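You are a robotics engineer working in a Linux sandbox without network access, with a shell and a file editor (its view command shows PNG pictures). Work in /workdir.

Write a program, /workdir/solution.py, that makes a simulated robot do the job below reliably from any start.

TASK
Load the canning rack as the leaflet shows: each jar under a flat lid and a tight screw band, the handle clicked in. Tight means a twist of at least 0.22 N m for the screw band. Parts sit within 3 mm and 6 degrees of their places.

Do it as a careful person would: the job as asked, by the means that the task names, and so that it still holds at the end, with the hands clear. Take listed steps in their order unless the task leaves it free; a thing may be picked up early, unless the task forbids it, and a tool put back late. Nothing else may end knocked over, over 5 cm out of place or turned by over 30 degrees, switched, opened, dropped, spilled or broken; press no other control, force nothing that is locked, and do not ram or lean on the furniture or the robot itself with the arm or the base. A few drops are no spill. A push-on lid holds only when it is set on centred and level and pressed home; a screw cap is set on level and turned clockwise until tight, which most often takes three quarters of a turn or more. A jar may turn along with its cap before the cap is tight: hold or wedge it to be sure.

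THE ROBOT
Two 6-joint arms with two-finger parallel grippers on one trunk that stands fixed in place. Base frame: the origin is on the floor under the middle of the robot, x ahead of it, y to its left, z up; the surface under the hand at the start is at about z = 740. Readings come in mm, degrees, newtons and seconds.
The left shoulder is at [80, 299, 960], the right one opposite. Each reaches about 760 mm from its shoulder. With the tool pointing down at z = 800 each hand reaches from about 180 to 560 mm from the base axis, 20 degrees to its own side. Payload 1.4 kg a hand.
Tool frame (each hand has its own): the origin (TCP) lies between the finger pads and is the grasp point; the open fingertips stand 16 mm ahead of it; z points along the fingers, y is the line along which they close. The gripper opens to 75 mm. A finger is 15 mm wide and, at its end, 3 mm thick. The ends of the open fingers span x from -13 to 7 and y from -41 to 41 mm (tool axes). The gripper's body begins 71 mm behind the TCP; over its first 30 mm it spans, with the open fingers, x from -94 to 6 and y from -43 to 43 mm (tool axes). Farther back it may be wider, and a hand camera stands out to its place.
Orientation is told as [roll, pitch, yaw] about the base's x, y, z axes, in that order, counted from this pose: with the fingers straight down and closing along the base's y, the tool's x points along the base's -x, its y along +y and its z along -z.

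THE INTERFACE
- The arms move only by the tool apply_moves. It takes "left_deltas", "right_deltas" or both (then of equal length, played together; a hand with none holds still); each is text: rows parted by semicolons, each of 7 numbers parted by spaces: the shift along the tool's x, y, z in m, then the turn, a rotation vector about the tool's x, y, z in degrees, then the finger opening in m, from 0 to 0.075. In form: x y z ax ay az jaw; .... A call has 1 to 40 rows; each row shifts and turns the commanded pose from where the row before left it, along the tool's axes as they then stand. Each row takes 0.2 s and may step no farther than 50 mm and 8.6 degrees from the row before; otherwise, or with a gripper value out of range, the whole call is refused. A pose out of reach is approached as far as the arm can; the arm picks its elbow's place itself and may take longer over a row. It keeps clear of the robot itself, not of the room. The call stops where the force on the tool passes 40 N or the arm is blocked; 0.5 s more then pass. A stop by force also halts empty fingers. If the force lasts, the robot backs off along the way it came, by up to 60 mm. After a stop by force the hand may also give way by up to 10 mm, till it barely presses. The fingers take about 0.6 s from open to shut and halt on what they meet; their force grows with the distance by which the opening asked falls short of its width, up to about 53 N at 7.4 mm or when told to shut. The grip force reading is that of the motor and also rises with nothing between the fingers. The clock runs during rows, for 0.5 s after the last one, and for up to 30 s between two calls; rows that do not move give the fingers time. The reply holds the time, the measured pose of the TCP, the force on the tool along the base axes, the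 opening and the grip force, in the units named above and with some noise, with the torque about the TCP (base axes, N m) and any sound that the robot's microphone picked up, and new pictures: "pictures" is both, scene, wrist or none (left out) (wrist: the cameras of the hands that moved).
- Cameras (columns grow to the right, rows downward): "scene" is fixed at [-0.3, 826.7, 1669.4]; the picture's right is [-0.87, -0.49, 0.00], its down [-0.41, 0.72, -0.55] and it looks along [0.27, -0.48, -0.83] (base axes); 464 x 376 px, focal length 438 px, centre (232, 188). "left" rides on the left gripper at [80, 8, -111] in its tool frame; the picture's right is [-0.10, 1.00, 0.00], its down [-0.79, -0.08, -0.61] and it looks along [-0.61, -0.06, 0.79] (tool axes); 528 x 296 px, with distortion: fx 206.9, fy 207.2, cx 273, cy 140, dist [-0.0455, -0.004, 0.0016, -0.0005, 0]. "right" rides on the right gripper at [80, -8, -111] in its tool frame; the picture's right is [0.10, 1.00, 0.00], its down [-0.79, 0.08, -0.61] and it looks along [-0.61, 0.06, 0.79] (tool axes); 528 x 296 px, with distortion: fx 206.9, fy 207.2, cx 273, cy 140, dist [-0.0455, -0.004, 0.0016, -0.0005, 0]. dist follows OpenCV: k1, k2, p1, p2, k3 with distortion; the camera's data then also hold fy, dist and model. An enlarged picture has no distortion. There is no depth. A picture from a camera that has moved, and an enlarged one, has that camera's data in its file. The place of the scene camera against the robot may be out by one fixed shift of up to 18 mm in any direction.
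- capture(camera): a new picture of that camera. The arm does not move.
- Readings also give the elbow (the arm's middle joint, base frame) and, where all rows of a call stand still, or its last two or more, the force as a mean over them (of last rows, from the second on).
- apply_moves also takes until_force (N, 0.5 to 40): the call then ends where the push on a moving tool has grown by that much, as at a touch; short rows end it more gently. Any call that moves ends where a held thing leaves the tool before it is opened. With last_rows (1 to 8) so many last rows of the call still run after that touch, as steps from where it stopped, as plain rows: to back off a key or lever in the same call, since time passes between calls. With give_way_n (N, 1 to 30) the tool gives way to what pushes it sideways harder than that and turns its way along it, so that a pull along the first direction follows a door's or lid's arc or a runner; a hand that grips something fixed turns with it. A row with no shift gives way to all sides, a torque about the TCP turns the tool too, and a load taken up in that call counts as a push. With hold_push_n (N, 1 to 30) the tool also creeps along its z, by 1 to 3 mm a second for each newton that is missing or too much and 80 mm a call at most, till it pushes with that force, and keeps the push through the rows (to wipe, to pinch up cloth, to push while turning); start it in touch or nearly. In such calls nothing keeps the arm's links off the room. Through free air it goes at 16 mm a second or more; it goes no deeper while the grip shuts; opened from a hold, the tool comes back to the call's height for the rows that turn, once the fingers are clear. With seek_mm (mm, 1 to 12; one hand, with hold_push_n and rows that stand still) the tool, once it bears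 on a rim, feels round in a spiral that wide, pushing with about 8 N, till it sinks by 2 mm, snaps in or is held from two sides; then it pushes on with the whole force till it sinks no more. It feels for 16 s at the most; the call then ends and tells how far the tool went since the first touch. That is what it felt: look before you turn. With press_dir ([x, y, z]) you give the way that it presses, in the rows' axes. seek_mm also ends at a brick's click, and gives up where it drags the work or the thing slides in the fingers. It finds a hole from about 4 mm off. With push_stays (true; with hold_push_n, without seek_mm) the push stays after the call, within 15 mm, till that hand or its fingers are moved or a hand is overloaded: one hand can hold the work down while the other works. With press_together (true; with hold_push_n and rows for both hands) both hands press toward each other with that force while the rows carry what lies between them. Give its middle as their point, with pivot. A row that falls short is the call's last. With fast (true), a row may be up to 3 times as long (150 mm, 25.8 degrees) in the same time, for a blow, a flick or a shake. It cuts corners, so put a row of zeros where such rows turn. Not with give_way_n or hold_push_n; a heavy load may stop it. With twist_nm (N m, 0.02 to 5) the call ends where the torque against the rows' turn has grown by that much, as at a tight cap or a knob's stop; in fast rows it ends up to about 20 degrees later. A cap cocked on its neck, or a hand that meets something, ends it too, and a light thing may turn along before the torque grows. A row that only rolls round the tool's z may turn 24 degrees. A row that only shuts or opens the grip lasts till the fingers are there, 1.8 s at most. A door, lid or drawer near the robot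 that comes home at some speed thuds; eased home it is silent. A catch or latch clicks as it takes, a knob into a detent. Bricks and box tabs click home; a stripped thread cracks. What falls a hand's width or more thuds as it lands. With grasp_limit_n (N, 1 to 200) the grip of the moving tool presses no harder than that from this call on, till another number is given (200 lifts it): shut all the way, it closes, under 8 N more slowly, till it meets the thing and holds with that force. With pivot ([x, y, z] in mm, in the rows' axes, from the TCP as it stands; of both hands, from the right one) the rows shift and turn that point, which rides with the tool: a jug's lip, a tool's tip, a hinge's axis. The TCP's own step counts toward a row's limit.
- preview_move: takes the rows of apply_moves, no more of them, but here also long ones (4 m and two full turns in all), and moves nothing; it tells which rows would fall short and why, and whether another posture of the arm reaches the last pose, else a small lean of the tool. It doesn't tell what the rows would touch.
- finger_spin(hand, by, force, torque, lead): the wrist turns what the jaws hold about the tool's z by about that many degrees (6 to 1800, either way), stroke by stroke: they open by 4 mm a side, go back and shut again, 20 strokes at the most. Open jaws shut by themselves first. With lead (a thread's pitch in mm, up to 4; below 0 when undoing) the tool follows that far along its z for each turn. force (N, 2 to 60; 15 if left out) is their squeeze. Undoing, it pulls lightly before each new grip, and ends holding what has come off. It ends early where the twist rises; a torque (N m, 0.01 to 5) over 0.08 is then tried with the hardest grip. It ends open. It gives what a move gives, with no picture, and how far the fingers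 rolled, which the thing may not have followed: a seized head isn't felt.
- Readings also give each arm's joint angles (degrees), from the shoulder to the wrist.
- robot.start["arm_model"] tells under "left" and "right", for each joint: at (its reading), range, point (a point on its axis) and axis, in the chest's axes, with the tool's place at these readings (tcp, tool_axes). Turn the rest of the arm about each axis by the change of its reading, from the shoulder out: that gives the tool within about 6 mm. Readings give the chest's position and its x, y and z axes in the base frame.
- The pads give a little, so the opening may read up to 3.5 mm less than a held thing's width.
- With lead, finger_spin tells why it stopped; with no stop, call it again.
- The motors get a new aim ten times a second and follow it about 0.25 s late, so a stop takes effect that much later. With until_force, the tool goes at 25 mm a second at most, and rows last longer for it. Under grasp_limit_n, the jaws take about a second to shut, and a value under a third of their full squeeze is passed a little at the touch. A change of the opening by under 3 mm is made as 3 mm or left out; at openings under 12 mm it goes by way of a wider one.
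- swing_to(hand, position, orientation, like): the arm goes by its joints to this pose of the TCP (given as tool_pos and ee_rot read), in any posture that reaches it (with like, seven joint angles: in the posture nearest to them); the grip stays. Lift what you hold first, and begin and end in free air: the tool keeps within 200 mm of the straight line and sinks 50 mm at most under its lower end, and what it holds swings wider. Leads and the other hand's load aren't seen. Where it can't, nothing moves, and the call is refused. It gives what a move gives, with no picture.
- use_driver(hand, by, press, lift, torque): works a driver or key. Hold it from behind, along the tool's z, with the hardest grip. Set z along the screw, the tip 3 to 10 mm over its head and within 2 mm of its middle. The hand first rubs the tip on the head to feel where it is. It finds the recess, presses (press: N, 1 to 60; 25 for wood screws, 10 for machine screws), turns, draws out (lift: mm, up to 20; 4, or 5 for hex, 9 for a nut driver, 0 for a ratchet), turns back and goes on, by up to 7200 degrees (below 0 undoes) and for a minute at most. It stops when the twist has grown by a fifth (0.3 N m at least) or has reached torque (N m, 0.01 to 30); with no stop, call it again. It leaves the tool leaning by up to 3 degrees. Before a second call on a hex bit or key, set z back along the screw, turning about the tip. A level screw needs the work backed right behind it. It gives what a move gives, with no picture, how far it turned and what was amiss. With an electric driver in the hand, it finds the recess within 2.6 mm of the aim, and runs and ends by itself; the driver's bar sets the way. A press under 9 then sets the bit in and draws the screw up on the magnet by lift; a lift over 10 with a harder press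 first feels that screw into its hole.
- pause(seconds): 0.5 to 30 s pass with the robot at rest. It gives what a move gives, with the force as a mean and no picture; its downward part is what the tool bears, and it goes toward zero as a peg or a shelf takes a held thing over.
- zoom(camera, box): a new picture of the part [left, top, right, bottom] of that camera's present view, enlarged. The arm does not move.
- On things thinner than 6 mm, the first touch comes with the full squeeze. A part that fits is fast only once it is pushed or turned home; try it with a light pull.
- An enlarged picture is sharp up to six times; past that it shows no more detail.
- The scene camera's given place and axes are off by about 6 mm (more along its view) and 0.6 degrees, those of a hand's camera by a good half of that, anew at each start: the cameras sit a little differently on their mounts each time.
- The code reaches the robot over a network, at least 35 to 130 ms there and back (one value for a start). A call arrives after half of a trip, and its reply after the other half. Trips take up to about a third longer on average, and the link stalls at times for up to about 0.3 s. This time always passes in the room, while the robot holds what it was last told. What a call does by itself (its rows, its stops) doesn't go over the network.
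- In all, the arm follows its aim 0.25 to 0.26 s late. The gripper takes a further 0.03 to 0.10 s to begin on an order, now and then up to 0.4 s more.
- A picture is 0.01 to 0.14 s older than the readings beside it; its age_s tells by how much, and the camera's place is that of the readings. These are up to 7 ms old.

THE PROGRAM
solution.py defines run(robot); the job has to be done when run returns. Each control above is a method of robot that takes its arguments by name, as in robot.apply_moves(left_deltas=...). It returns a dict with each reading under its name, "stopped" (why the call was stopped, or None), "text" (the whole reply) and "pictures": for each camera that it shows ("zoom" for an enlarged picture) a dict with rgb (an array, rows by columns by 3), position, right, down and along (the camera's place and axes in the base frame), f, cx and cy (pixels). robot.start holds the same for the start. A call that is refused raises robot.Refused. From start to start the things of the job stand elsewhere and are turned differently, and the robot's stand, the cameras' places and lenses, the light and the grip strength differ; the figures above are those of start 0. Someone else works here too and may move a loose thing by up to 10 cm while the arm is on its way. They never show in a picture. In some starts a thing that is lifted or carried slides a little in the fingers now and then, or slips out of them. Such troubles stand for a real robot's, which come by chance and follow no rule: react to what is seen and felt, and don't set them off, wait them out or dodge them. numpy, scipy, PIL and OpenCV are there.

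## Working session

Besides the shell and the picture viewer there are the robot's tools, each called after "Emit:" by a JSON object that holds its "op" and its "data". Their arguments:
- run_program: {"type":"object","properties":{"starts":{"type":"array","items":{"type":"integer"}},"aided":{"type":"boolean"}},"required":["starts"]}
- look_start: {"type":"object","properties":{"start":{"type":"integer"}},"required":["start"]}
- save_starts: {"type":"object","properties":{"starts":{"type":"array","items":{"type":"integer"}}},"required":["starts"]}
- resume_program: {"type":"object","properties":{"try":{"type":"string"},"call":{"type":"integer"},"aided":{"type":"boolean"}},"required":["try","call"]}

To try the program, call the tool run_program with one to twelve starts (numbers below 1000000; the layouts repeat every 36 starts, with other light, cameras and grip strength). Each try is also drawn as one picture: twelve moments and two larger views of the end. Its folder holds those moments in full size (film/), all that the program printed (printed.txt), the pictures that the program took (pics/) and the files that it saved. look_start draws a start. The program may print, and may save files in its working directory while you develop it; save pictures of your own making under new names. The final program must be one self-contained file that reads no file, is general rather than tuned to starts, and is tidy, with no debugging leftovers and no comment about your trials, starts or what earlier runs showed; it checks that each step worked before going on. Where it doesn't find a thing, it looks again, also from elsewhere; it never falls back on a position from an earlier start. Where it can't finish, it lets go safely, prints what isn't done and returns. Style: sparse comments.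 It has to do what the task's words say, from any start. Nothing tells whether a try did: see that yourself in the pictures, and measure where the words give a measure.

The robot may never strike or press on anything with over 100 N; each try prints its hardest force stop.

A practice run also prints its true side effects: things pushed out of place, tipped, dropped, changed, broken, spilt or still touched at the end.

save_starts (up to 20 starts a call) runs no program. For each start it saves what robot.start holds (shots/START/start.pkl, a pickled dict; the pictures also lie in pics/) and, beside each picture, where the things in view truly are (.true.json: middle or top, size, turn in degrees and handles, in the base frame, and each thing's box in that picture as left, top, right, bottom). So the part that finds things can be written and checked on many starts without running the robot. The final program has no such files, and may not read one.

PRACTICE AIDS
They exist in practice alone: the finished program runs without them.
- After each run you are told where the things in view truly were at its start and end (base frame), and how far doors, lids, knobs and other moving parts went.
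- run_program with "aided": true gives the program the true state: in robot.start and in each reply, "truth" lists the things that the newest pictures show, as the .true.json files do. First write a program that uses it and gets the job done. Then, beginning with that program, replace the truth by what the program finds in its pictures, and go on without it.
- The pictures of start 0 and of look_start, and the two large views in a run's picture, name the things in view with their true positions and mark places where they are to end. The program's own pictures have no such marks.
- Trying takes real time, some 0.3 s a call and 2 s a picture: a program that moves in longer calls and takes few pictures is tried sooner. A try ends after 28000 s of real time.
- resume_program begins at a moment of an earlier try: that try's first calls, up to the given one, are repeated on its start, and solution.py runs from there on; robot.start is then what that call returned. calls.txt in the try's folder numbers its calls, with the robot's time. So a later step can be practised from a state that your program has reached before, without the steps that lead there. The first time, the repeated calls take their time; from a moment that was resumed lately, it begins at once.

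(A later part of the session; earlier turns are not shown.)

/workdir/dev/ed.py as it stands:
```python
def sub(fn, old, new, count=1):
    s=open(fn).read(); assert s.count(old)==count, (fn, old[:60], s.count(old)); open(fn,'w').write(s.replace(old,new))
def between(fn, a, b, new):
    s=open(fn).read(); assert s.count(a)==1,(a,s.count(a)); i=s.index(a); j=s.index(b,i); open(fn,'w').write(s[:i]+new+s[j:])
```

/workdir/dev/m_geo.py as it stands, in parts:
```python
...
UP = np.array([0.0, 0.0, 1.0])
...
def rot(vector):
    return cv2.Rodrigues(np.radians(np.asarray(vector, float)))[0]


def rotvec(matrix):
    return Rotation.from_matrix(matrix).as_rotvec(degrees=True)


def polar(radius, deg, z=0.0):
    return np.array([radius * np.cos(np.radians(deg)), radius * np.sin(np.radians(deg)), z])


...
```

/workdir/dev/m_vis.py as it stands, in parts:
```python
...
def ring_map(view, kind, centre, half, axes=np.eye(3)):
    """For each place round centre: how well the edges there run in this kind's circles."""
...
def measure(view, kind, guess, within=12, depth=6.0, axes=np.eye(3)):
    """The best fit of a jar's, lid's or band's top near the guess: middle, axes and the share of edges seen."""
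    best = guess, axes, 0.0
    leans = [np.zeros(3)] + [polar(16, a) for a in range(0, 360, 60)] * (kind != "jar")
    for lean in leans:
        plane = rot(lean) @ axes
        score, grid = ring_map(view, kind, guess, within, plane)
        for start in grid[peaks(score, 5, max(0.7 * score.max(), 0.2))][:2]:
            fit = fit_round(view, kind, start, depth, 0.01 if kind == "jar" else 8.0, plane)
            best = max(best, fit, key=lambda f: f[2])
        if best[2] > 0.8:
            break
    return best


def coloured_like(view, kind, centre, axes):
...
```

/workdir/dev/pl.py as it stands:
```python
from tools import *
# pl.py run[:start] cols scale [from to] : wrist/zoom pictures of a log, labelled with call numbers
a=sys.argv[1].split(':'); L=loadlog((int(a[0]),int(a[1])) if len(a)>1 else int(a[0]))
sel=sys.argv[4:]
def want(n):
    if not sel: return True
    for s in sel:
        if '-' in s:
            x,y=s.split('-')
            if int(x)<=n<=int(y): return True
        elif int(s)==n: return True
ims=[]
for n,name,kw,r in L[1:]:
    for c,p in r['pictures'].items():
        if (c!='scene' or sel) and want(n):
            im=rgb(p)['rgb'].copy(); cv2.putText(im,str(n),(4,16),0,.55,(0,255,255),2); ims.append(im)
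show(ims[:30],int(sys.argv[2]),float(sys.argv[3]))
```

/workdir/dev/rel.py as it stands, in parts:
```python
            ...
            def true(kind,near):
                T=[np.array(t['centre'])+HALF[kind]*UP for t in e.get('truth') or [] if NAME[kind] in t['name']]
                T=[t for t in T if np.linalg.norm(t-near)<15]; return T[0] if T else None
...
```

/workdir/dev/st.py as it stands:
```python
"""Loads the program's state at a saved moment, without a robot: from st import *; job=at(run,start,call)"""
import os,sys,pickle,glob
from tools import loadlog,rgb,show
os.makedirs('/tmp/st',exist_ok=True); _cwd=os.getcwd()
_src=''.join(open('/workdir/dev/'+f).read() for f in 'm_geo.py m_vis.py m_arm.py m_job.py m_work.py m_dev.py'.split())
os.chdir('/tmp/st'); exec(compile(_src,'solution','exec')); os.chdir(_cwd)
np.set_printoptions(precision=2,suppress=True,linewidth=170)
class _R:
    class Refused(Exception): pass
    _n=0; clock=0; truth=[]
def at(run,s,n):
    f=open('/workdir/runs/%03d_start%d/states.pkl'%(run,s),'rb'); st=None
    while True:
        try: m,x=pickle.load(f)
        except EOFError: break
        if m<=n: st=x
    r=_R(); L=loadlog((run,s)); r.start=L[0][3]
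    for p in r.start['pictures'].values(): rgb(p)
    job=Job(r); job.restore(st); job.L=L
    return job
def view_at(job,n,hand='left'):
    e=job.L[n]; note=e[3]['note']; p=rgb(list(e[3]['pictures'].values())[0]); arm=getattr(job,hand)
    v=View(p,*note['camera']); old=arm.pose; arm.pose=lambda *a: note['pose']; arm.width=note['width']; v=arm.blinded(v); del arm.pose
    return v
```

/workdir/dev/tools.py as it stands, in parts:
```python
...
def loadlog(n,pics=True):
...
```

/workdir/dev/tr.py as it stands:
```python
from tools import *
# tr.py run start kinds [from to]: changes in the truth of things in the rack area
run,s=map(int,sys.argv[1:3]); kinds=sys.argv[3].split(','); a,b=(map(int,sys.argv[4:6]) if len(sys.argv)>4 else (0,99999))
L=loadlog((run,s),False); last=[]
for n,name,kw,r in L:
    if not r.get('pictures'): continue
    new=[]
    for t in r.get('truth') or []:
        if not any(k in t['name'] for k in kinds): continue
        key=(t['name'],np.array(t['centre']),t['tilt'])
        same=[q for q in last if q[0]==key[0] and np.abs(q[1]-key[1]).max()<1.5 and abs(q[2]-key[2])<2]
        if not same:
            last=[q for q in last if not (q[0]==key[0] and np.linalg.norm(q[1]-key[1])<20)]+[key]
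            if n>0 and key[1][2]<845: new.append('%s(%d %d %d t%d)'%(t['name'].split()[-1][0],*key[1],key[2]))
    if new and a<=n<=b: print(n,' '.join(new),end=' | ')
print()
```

```bash
cd /workdir; for n in 296 432; do sed -n "/^$n /,+16p" runs/026_start17/notes.txt | cut -c1-170; echo; done; for s in 13 38 6 1 10 17; do echo "== $s"; grep -B7 -m1 -A1 "scan" <(awk '/pick|==|identify|locate|scan|lying/' runs/026_start$s/notes.txt | awk '/==/{f=1} f') | cut -c1-190; done
```

```text
296 433s lid off [-2.2 -1.2 0.1] 1.90 (303 318 821 -109 0) (303 318 784 85 0)
296 433s == 5 (3 3 3 3 3 3)
296 433s travel 1 27.84 24
   identify band [591.1 -45.4 760.3] [-5.5 1.8 -0.7] share 0.51/0.5 lean [-2.5 2.2 -0.3]
298 438s pick left band [591.1 -45.4 760.3] (43.27 -32.91 46)
304 446s at [-0.68 0.09 -0.04] 57.09
305 447s width 0.00
305 447s TROUBLE the fingers missed the band
307 450s == 5 (3 3 3 3 3 3)
307 450s travel 1 27.92 24
   identify band [489.0 -132.5 764.6] [-5.7 -4.1 3.6] share 1.00/0.5 lean [-0.55 0.26 0.00]
309 453s pick left band [489.0 -132.5 764.6] (34.00 -44.57 44)
315 461s at [0.6 -0.1 2.1] 66.78
316 462s width 53.60
317 464s travel 1 39.48 24
319 468s hold [-1.8 -0.0 9.7] [-2.6 -0.1 10.8] 0.87 [0.07 -0.05 -0.00]
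   identify lid [466.7 262.1 822.5] [-0.5 -2.2 -0.9] share 0.99/0.5 lean [-0.18 -0.29 0.00]


== 13
47 72s == 5 (0 0 0 0 0 0)
   identify jar [371.7 595.2 824.0] [0.00 0.00 0.00] share 0.00/0.85 lean [0.00 0.00 0.00]
   identify jar [371.7 595.2 824.0] [0.00 0.00 0.00] share 0.00/0.85 lean [0.00 0.00 0.00]
53 80s scan ((jar [307.7 413.4 824.0] 0.96) (jar [264.2 505.0 824.0] 0.77) (jar [410.0 417.0 824.0] 0.85) (jar [406.3 508.3 824.0] 0.87) (jar [265.6 619.4 824.0] 0.84) (jar [472.7 576.0 824.
   identify jar [468.3 574.3 827.1] [-4.4 -1.7 3.1] share 0.99/0.5 lean [0.00 -0.00 0.00]
== 38
72 117s == 0 (0 0 0 0 0 1)
   identify jar [452.9 638.6 827.3] [-7.8 -3.8 3.3] share 0.92/0.5 lean [0.00 -0.00 0.00]
74 123s pick left jar [452.9 638.6 827.3] (20.00 40.52 30)
   identify jar [647.9 305.3 822.2] [1.0 0.0 1.7] share 0.95/0.5 lean [-0.00 -0.00 0.00]
93 151s == 4 (1 0 0 0 0 1)
   identify jar [512.2 548.8 824.0] [0.00 0.00 0.00] share 0.00/0.85 lean [0.00 0.00 0.00]
   identify jar [512.2 548.8 824.0] [0.00 0.00 0.00] share 0.00/0.85 lean [0.00 0.00 0.00]
99 161s scan ((jar [525.0 446.0 824.0] 0.85) (jar [383.3 560.7 824.0] 0.71) (jar [387.3 464.2 824.0] 0.76) (jar [459.0 552.0 824.0] 0.45))
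   identify jar [520.2 445.3 825.3] [-4.8 -0.7 1.3] share 0.96/0.5 lean [0.00 -0.00 0.00]
== 6
275 410s == 3 (3 3 1 1 3 3)
   identify lid [320.4 -23.3 773.9] [1.3 -4.9 1.9] share 1.00/0.5 lean [0.74 1.14 0.00]
277 416s pick left lid [320.4 -23.3 773.9] (0.00 -50.87 10)
   identify jar [400.3 153.4 820.9] [2.8 1.5 -0.4] share 0.97/0.5 lean [-0.00 0.00 0.00]
   identify lid [394.8 152.5 824.5] [-2.7 0.5 1.0] share 0.99/0.5 lean [0.4 5.4 0.0]
   identify lid [397.7 151.1 823.3] [0.19 -0.92 -0.19] share 1.00/0.5 lean [0.65 -0.39 0.00]
295 441s == 2 (3 3 1 3 3 3)
297 444s scan ((lid [603.6 125.1 772.0] 0.57) (lid [317.4 -206.5 772.0] 0.40))
   identify lid [603.2 116.5 776.5] [-0.4 -8.6 4.5] share 0.36/0.5 lean [-21.6 -5.5 0.8]
== 1
107 164s pick left jar [341.7 552.4 824.9] (0.00 41.92 10)
   identify jar [442.7 167.5 820.0] [-1.6 -0.3 -0.4] share 1.00/0.5 lean [-0.00 0.00 0.00]
127 192s == 2 (1 1 0 0 1 1)
   identify jar [340.7 462.8 824.8] [-3.0 0.7 0.8] share 0.87/0.5 lean [0.00 -0.00 0.00]
129 196s pick left jar [340.7 462.8 824.8] (0.00 29.73 10)
   identify jar [389.4 308.0 819.8] [-2.2 0.6 -1.1] share 0.99/0.5 lean [0.00 0.00 0.00]
145 218s == 3 (1 1 1 0 1 1)
147 221s scan ()
149 224s scan ((lying [489.5 742.0 773.0] 0.77))
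== 10
99 158s pick left jar [381.0 401.7 823.3] (0.00 17.81 10)
   identify jar [420.9 104.4 820.5] [0.72 1.35 -0.39] share 1.00/0.5 lean [-0.00 0.00 0.00]
116 182s == 2 (1 1 0 0 1 1)
   identify jar [281.4 399.1 824.1] [-0.35 -1.49 0.07] share 0.89/0.5 lean [0.00 -0.00 0.00]
118 185s pick left jar [281.4 399.1 824.1] (0.00 24.41 10)
   identify jar [401.7 251.8 819.9] [0.16 0.80 -0.77] share 1.00/0.5 lean [0.00 0.00 0.00]
132 204s == 3 (1 1 1 0 1 1)
134 207s scan ((lying [379.4 685.4 773.0] 0.80))
136 211s lying 0.59 [376.4 686.4 773.0] 96.00
== 17
47 74s == 5 (0 0 0 0 0 0)
   identify jar [382.3 724.5 826.9] [-2.7 -3.1 2.9] share 0.94/0.5 lean [0.00 -0.00 0.00]
49 78s pick left jar [382.3 724.5 826.9] (15.00 52.76 25)
60 93s scan ((jar [303.6 493.8 824.0] 0.78) (jar [296.3 603.4 824.0] 0.82) (jar [416.0 487.1 824.0] 0.84) (jar [388.4 722.4 824.0] 0.73) (jar [297.7 693.4 824.0] 0.70))
62 96s scan ((jar [303.6 493.8 824.0] 0.78) (jar [296.3 603.4 824.0] 0.82) (jar [416.0 487.1 824.0] 0.84) (jar [297.7 693.4 824.0] 0.70) (jar [458.6 577.4 824.0] 0.85) (jar [389.0 721.2 824.
```

```bash
cd /workdir/dev; sed -n "/^428 .*==/,/^440 /p" ../runs/026_start17/notes.txt | cut -c1-170; grep -m3 "scan ((lid" ../runs/026_start17/notes.txt | cut -c1-600;  python3 pl.py 026:17 3 0.7 298 430 432 434 784-792; sed -n "/^764 .*==/,/^797 /p" ../runs/026_start17/notes.txt | cut -c1-200
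```

```text
428 592s == 0 (3 3 3 3 3 5)
428 592s travel 1 27.92 24
   identify band [599.4 -50.7 762.3] [8.4 -5.3 2.0] share 0.52/0.5 lean [-1.3 2.5 -0.0]
430 596s pick left band [599.4 -50.7 762.3] (42.07 -33.04 44)
439 608s at [-1.5 1.7 -4.2] 48.61
440 609s width 0.00
39 59s scan ((lid [325.9 -98.9 772.0] 0.84) (lid [325.3 -7.4 772.0] 0.76) (lid [242.2 -8.0 772.0] 0.82) (lid [244.0 83.7 772.0] 0.71) (lid [327.0 82.8 772.0] 0.70) (band [373.8 -91.8 761.0] 0.71) (band [404.3 103.3 761.0] 0.68) (band [252.3 -50.6 761.0] 0.78) (band [496.3 -128.5 761.0] 0.69) (band [529.5 52.1 761.0] 0.45) (band [602.7 -49.9 761.0] 0.56))
39 59s scan ((lid [325.9 -98.9 772.0] 0.84) (lid [325.3 -7.4 772.0] 0.76) (lid [242.2 -8.0 772.0] 0.82) (lid [244.0 83.7 772.0] 0.71) (lid [327.0 82.8 772.0] 0.70) (band [373.8 -91.8 761.0] 0.71) (band [404.3 103.3 761.0] 0.68) (band [252.3 -50.6 761.0] 0.78) (band [494.8 -128.4 761.0] 0.95) (band [528.9 52.7 761.0] 0.66) (band [602.1 -51.3 761.0] 0.74))
39 59s scan ((lid [325.9 -98.9 772.0] 0.84) (lid [325.3 -7.4 772.0] 0.76) (lid [242.2 -8.0 772.0] 0.82) (lid [244.0 83.7 772.0] 0.71) (band [373.8 -91.8 761.0] 0.71) (band [252.3 -50.6 761.0] 0.78) (band [494.8 -128.4 761.0] 0.95) (band [528.9 52.7 761.0] 0.66) (lid [328.1 80.4 772.0] 0.85) (band [404.1 101.4 761.0] 0.78) (band [601.7 -49.7 761.0] 0.75))
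764 1050s == 2 (5 5 3 5 5 5)
764 1050s travel 1 35.47 24
765 1053s travel 1 28.32 24
   identify band [584.7 -39.7 767.2] [0.00 0.00 0.00] share 0.00/0.85 lean [-5.4 -7.0 0.0]
767 1058s travel 1 24.72 14.14
   identify band [613.9 -65.5 763.7] [29.2 -25.8 -3.5] share 0.18/0.85 lean [0.23 0.02 0.00]
769 1061s travel 1 112.04 24
771 1064s scan ((band [621.6 -68.3 761.0] 0.79))
771 1064s travel 1 28.03 24
   identify band [592.6 -87.9 768.0] [-29.0 -19.6 7.0] share 0.53/0.85 lean [3.5 -7.3 -0.1]
773 1067s travel 1 21.63 12.84
   identify band [630.7 -66.7 755.0] [9.0 1.6 -6.0] share 1.00/0.5 lean [-0.08 0.08 0.00]
775 1070s travel 1 22.02 21.02
776 1071s pick right band [630.7 -66.7 755.0] (31.00 22.42 41)
790 1088s at [1.7 -3.0 1.8] 59.99
791 1090s width 52.80
792 1091s travel 1 24.98 14.23
797 1101s put down band [400.4 96.9 764.0] [3.2 -1.1 -2.0]
```

View /workdir/dev/sheet.png

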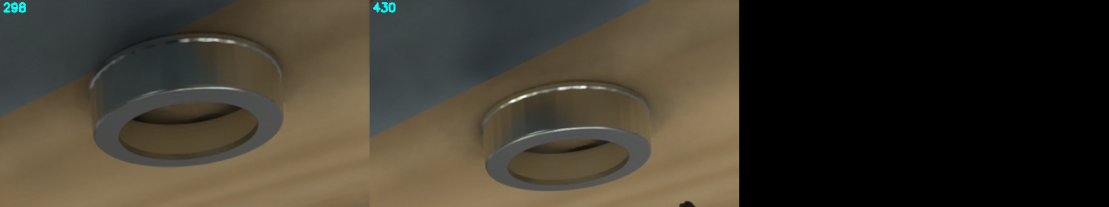

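```bash
cd /workdir/dev; cp -r . /tmp/dev_backup_026 2>/dev/null; mkdir -p old/s026; cp m_*.py old/s026/; python3 - <<'E'
from ed import *
sub('m_vis.py','''    leans = [np.zeros(3)] + [polar(16, a) for a in range(0, 360, 60)] * (kind != "jar")
    for lean in leans:
        plane = rot(lean) @ axes
        score, grid = ring_map(view, kind, guess, within, plane)
''','''    leans = [np.zeros(3)] + [polar(16, a) for a in range(0, 360, 60)] * (kind != "jar")
    for lean, drop in itertools.product(leans, [0] + [5, -5, 10] * (within > 5)):
        plane = rot(lean) @ axes
        score, grid = ring_map(view, kind, guess - drop * UP, within, plane)
''')
E
cat > a5.py <<'E'
from st import *
import time
def t(run,s,n,guess,hand='left',within=16):
    job=at(run,s,n); v=view_at(job,n,hand); t0=time.time()
    c,a,sh=measure(v,'band',np.array(guess,float),within,6.0); print(s,n,c,rotvec(a),round(sh,2),coloured_like(v,'band',c,a),round(time.time()-t0,2))
t(26,17,298,[596.6,-47.2,761]); t(26,17,430,[591.1,-45.4,760.3]); t(26,17,771,[621.6,-68.3,761])
for n,g in ((1101,[695,-143,761]),):
    t(26,2,n,g,'right')
t(26,2,1113,[661.7,-156.2,753.3],'right');t(26,2,1118,[672.7,-138,766.9],'right');t(26,2,1124,[684.5,-135.4,761],'right')
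E
python3 a5.py; python3 pl.py 026:2 4 0.6 1101 1103 1113 1115 1118 1120 1122 1124 1126 1130 1140 1142 1144; python3 tr.py 26 2 band 1000 1200
```

```text
17 298 [603.91 -51.58 753.6 ] [-0.5   0.13  0.  ] 1.0 True 0.05
17 430 [622.8  -62.34 752.53] [-0.44  1.45 -0.05] 0.74 True 0.58
17 771 [624.95 -67.29 756.86] [-0.82 -4.17  0.  ] 0.92 True 0.02
1006 b(585 173 824 t2) | 1011 b(586 172 823 t0) | 1019 b(587 170 821 t0) | 1036 b(583 160 823 t15) | 1040 b(581 159 823 t17) | 1058 b(579 159 823 t18) | 1060 b(577 159 823 t18) b(645 306 818 t0) | 1069 b(584 169 819 t0) | 1086 b(579 160 821 t15) | 1099 b(586 173 818 t0) | 1166 b(564 339 824 t3) | 1171 b(567 339 823 t0) | 1180 b(568 340 821 t0) | 1186 b(556 344 824 t13) | 1194 b(556 344 824 t15) | Traceback (most recent call last):
  File "/workdir/dev/a5.py", line 8, in <module>
    t(26,2,n,g,'right')
    ~^^^^^^^^^^^^^^^^^^
  File "/workdir/dev/a5.py", line 4, in t
    job=at(run,s,n); v=view_at(job,n,hand); t0=time.time()
                       ~~~~~~~^^^^^^^^^^^^
  File "/workdir/dev/st.py", line 22, in view_at
    e=job.L[n]; note=e[3]['note']; p=rgb(list(e[3]['pictures'].values())[0]); arm=getattr(job,hand)
                                         ~~~~~~~~~~~~~~~~~~~~~~~~~~~~~~~^^^
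IndexError: list index out of range
```

View /workdir/dev/sheet.png

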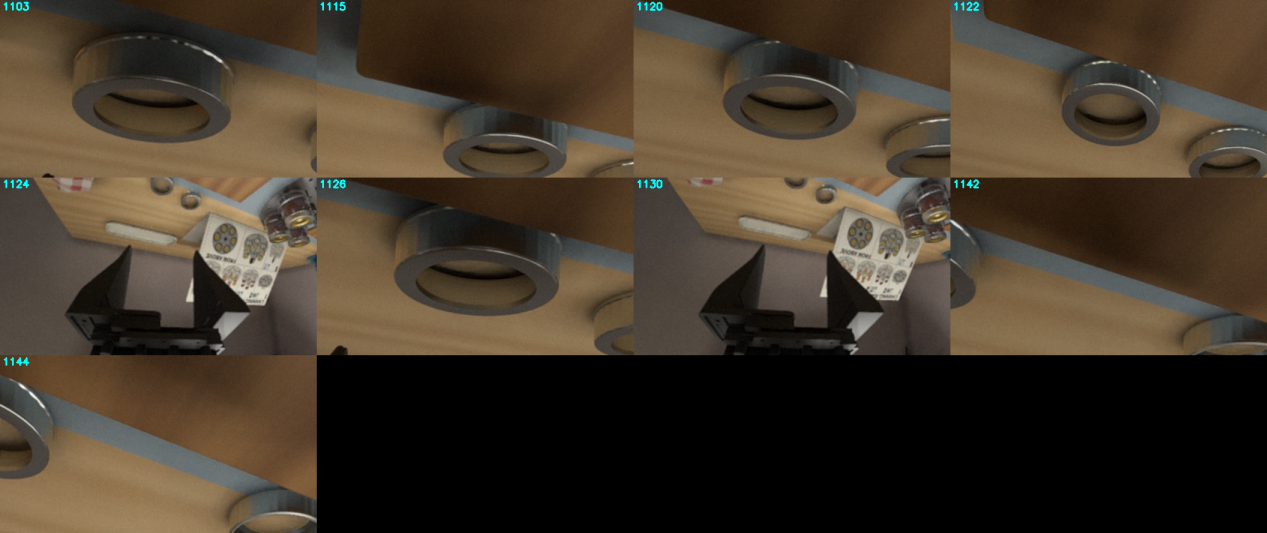

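```bash
cd /workdir/dev; ls ../shots; cat > a6.py <<'E'
import json,glob,numpy as np
for s in range(0,40):
    fs=glob.glob('/workdir/shots/%d/**/*.true.json'%s,recursive=True)
    if not fs: continue
    d={}
    for f in fs:
        j=json.load(open(f)); j=j if isinstance(j,list) else j.get('things') or list(j.values())[0]
        for t in j:
            if 'band' in t['name']: d[tuple(int(v) for v in t['centre'])]=t.get('tilt')
    print(s,sorted(d.items()))
E
python3 a6.py; grep -m4 "scan ((lid" ../runs/026_start2/notes.txt | tail -1| grep -o "(band[^)]*)"; grep -E "pick . band|pick .* band|draw" ../runs/026_start2/notes.txt | grep -v drawn | cut -c1-120; python3 pl.py 026:2 2 1.2 26-40
```

```text
0
1
10
11
12
13
14
15
16
17
18
19
2
3
38
4
5
6
7
8
9
0 [((357, 28, 757), 0), ((393, -95, 757), 0), ((436, 80, 757), 0)]
1 [((488, -166, 757), 0), ((500, 51, 757), 0), ((609, 38, 757), 0)]
2 [((407, -143, 757), 0), ((412, 36, 757), 0), ((516, -29, 757), 0)]
3 [((350, 27, 757), 0), ((386, -60, 757), 0), ((403, -137, 757), 0)]
4 [((456, -94, 757), 0), ((471, -205, 757), 0), ((490, -2, 757), 0)]
5 [((261, -153, 757), 0), ((404, -92, 757), 0), ((428, 12, 757), 0)]
6 [((443, -114, 757), 0), ((486, -200, 757), 0), ((550, -11, 757), 0)]
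7 [((458, -98, 757), 0), ((546, 13, 757), 0), ((551, -107, 757), 0)]
8 [((387, -23, 757), 0), ((516, -16, 757), 0), ((531, -101, 757), 0)]
9 [((342, -145, 757), 0), ((474, -65, 757), 0), ((480, 25, 757), 0)]
10 [((410, -12, 757), 0), ((436, -200, 757), 0), ((436, -110, 757), 0)]
11 [((398, -10, 757), 0), ((434, -93, 757), 0), ((439, 87, 757), 0)]
12 [((509, -7, 757), 0), ((517, -169, 757), 0), ((612, -3, 757), 0)]
13 [((276, -154, 757), 0), ((401, -18, 757), 0), ((411, -132, 757), 0)]
14 [((400, -187, 757), 0), ((436, -110, 757), 0), ((436, -20, 757), 0)]
15 [((403, -110, 757), 0), ((406, -220, 757), 0), ((459, -6, 757), 0)]
16 [((448, -154, 757), 0), ((456, 22, 757), 0), ((540, -86, 757), 0)]
17 [((255, -54, 757), 0), ((375, -95, 757), 0), ((403, 99, 757), 0)]
18 [((416, 34, 757), 0), ((502, 65, 757), 0), ((529, -37, 757), 0)]
19 [((343, 128, 757), 0), ((401, -102, 757), 0), ((434, 118, 757), 0)]
38 [((407, -143, 757), 0), ((412, 36, 757), 0), ((516, -29, 757), 0)]
(band [411.0 33.8 761.0] 0.59)
(band [404.3 -141.2 761.0] 0.42)
(band [517.4 -27.6 761.0] 0.91)
(band [695.0 -142.9 761.0] 0.51)
(band [700.3 -45.4 761.0] 0.47)
(band [623.6 30.0 761.0] 0.57)
275 412s pick left band [617.9 28.5 765.9] (34.00 -25.60 44)
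302 444s pick left band [620.6 26.3 767.1] (34.00 -26.01 44)
829 1173s pick left band [513.1 -31.3 766.0] (33.25 -50.61 41)
991 1359s pick left band [409.9 35.0 764.7] (26.25 -22.18 34)
1105 1503s draw nearer right [705.4 -145.6 753.3]
1132 1549s draw nearer right [708.5 -44.8 753.7]
1151 1592s pick left band [402.8 -144.2 768.3] (22.94 -37.31 30)
```

View /workdir/dev/sheet.png

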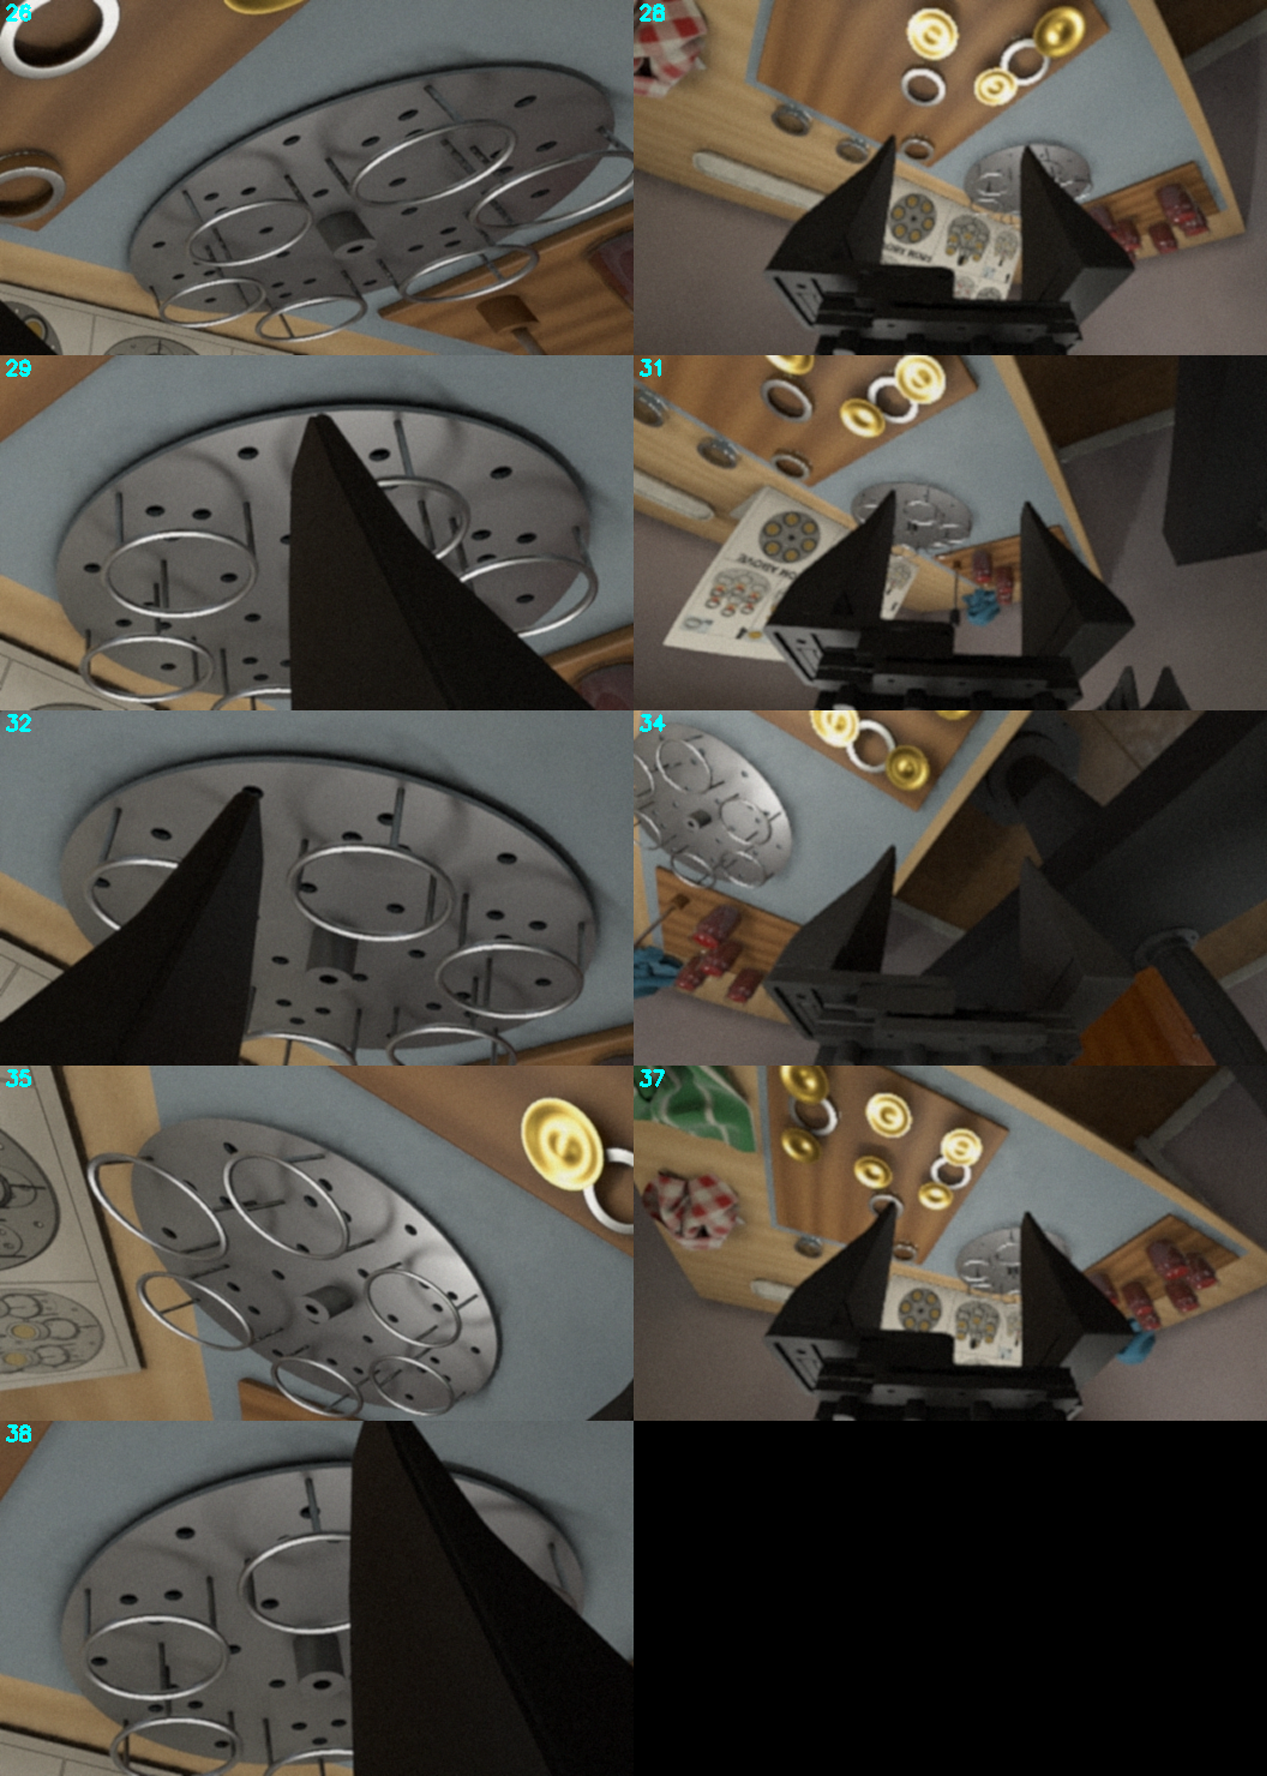

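```bash
cd /workdir/dev; cat > a7.py <<'E'
from tools import *
exec(open('m_geo.py').read())
for s in (1,4,6,9,10,16,17,18):
    L=loadlog((26,s),False); o=[]
    for n,name,kw,r in L[1:]:
        if name=='apply_moves' and 'left_deltas' in kw and 'left_joint angles' in r:
            q=r['left_joint angles']
            if q[3]>135: o.append((n,int(q[3]),int(q[4]),[int(v) for v in r['left_tool_pos']]))
    print(s,len(o),sorted(o,key=lambda x:-x[1])[:3])
E
python3 a7.py; cat mock.py
```

```text
1 0 []
4 15 [(699, 155, -5, [330, 228, 832]), (691, 151, 6, [329, 228, 878]), (700, 151, 0, [332, 228, 834])]
6 0 []
9 0 []
10 6 [(164, 139, 23, [278, 400, 810]), (165, 139, 23, [278, 400, 810]), (120, 138, 23, [279, 403, 809])]
16 0 []
17 9 [(844, 143, 29, [285, 319, 827]), (845, 143, 28, [286, 320, 827]), (847, 143, 27, [286, 322, 827])]
18 7 [(181, 166, -58, [344, 456, 807]), (182, 166, -56, [342, 453, 804]), (183, 166, -65, [349, 459, 801])]
"""Kinematic stand-in for the robot with perfect eyes: catches logic and reach errors."""
import sys,os,json,glob,pickle,io,time
import numpy as np
os.makedirs('/tmp/mock',exist_ok=True); os.chdir('/tmp/mock')
exec(compile(open('/workdir/solution.py').read(),'/workdir/solution.py','exec'))
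class W: pass
_sag=Arm.sag
Arm.sag=lambda self,q,force=(0,0,0),moment=(0,0,0): _sag(self,q,force if self.load==0.7 else (0,0,0))
def layout(s):
    T={}
    for f in glob.glob(f'/workdir/shots/{s}/pics/*.true.json'):
        d=json.load(open(f)); d=d if isinstance(d,list) else d.get('things',d)
        for t in d: T[t['name'],tuple(t['centre'])]=t
    rng=np.random.default_rng(s); W.things=[]
    for t in T.values():
        c=np.array(t['centre'],float)
        if 'rack' in t['name']: W.rack=np.r_[c[:2],t['yaw']%60]
        elif 'jelly' in t['name']: W.things.append(dict(kind='jar',top=c+(37*UP if t['tilt']<30 else [0,37,0]),axis=UP if t['tilt']<30 else np.array([0,1.,0])))
        elif 'lid' in t['name']: W.things.append(dict(kind='lid',top=c+2.3*UP,axis=UP))
        elif 'band' in t['name']: W.things.append(dict(kind='band',top=c+7*UP,axis=UP))
    lids=np.mean([t['top'] for t in W.things if t['kind']=='lid'],0); jars=np.mean([t['top'] for t in W.things if t['kind']=='jar'],0)
    for kind,n,c,z,sp in (('band',3,lids+[210,0,0],764,(70,110,0)),('handle',1,jars+[130,-110,0],911,(40,30,0))):
        while n:
            p=at_height(c,z)+rng.uniform(-1,1,3)*sp
            if min(flat(p-t['top']) for t in W.things)>(60 if kind=='band' else 62-rng.random()*10): W.things.append(dict(kind=kind,top=p,axis=UP)); n-=1
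class Robot:
    class Refused(Exception): pass
    def __init__(s,n):
        s.start=pickle.load(open(f'/workdir/shots/{n}/start.pkl','rb')); s.clock=0; s.calls=0; s.held=None
        s.arms={h:Arm(s,h) for h in SIDE}
        for a in s.arms.values(): a.tw=0
    def reply(s,**k):
        r=dict(stopped=None,text='',clock=s.clock,pictures={},**k)
        for h,a in s.arms.items():
            p,x=forward(a.side,a.q); r[h+'_tool_pos']=p; r[h+'_ee_rot']=Rotation.from_matrix(x@DOWN).as_euler('xyz',degrees=True)
            r[h+'_grip_width']=a.width; r[h+'_force']=np.zeros(3); r[h+'_torque']=np.array([0,0,.6*(abs(x[2,1])>.2)]); r[h+'_joint angles']=[0]*7
        if s.held and s.held[0]['kind']=='handle' and s.held[0]['top'][2]<925 and flat(s.held[0]['top'][:2]-W.rack[:2])<9: r['text']='heard: snap'
        return r
    def swing_to(s,hand,position,orientation,like):
        s.arms[hand].command=np.array(position),Rotation.from_euler('xyz',orientation,degrees=True).as_matrix()@DOWN; return s.reply()
    def apply_moves(s,pictures,**k):
        h='left' if 'left_deltas' in k else 'right'; a=s.arms[h]; s.calls+=1; s.clock+=.6
        for row in k[h+'_deltas'].split(';'):
            v=np.array(row.split(),float); p,x=a.command; a.command=p+x@v[:3]*1000,x@rot(v[3:6]); s.clock+=.2
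            assert np.linalg.norm(v[:3])<=.05 and np.linalg.norm(v[3:6])<=8.6
            load=(s.held is not None and s.held[0]['kind']=='jar')*2.5; a.load=load; c=inverse(a.side,*a.command)-a.sag(a.q); old=a.pose()[1]
            a.q=np.clip(a.q,c-a.drag(a.q,1)*1.1,c-a.drag(a.q,-1)*1.1); p,x=a.pose()
            if s.held and s.held[3]==h:
                t=s.held[0]
                if 'thread' in t: t['thread']+=max(0,-rotvec(x@old.T)[2]); t['top'][2]=BAND_TOP+max(0,5-t['thread']/100)
                else: t['top'],t['axis']=p+x@s.held[1],x@s.held[2]
            if v[6]==0 and a.width>60:
                near=[t for t in W.things if np.linalg.norm(t['top']-t['axis']*min(GRIP_DEPTH[t['kind']]-8,30)-p)<22]
                t=max(near,key=lambda t:t['top'][2]) if near else None
                a.width=np.mean(GRIP_WIDTH[t['kind']]) if t else 0; s.held=t and (t,(t['top']-p)@x,t['axis']@x,h)
            elif v[6]>0:
                if s.held and s.held[3]==h:
                    t=s.held[0]; s.held=None; inrack=flat(t['top'][:2]-W.rack[:2])<110
                    if t['kind']!='handle':
                        if t['axis'][2]>.8: t['axis']=UP; t['top'][2]={'jar':JAR_TOP,'lid':LID_TOP,'band':t['top'][2] if 'thread' in t else BAND_TOP+5}[t['kind']] if inrack else {'jar':824,'lid':772,'band':764}[t['kind']]
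                        else: t['top'][2]=778
                    if inrack and t['kind']=='band':
                        t.setdefault('thread',0); t['top'][:2]=min((u['top'] for u in W.things if u['kind']=='jar'),key=lambda q:flat(q-t['top']))[:2]
                a.width=v[6]*1000
        return s.reply()
    def capture(s,camera): s.clock+=.1; return dict(pictures={camera:s.start['pictures'][camera]})
    def zoom(s,camera,box): s.clock+=.1; return dict(pictures={'zoom':s.start['pictures'][camera]})
def near(kind,g,within,lying=False):
    c=[t for t in W.things if t['kind']==kind and (t['axis'][2]<.5)==lying and np.linalg.norm((t['top']-37*t['axis']*lying-g)*[1,1,.5])<within+6]
    return c[0] if c else None
def measure(view,kind,g,within=12,depth=6,axes=None):
    t=near(kind,g,within); return (t['top'].copy(),levelling(t['axis']).T,1.) if t else (g,np.eye(3),0.)
def coloured_like(*a): return True
def measure_knob(view,g,within=12,depth=4):
    t=near('handle',g,within); return (1.,t['top'].copy()) if t else (0.,g)
def measure_lying(view,g,within=12):
    t=near('jar',g,within,True); return (1.,t['top']-37*t['axis'],bearing(t['axis'])) if t else (0.,g,0)
def vis(view,kind,allowed,lying=False): return [t for t in W.things if t['kind']==kind and (t['axis'][2]<.5)==lying and allowed(t['top']) and view.free(view.project(t['top'])) and flat(t['top']-view.p)<350]
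def find_round(view,kind,z,allowed): return [(.8,t['top'].copy()) for t in vis(view,kind,allowed)]
def find_knob(view,allowed): return find_round(view,'handle',0,allowed)
def find_lying(view,allowed): return [(.8,t['top']-37*t['axis'],bearing(t['axis'])) for t in vis(view,'jar',allowed,True)]
def track_rack(view,rack,within,turn): return W.rack,PLATE,15
def measure_socket(view,g): return at_height(W.rack,SOCKET_TOP)
def measure_rod(view,tip,axis): return tip,1.
def cal(self): self.rack=W.rack.copy()
def calr(self): self.search(RIGHT_VIEWS[:4],('lid','band'),lambda:False)
Table.calibrate_left,Table.calibrate_right=cal,calr
for n in map(int,sys.argv[1:]):
    layout(n); r=Robot(n); t=time.time()
    if 'LOG' in globals(): LOG.write(f'######## {n}\n')
    run(r)
    print(n,'clock %.0f calls %d cpu %.0f'%(r.clock,r.calls,time.time()-t),'in rack',{k:sum(t['kind']==k and flat(t['top'][:2]-W.rack[:2])<95 for t in W.things) for k in ('jar','lid','band','handle')},flush=True)
```

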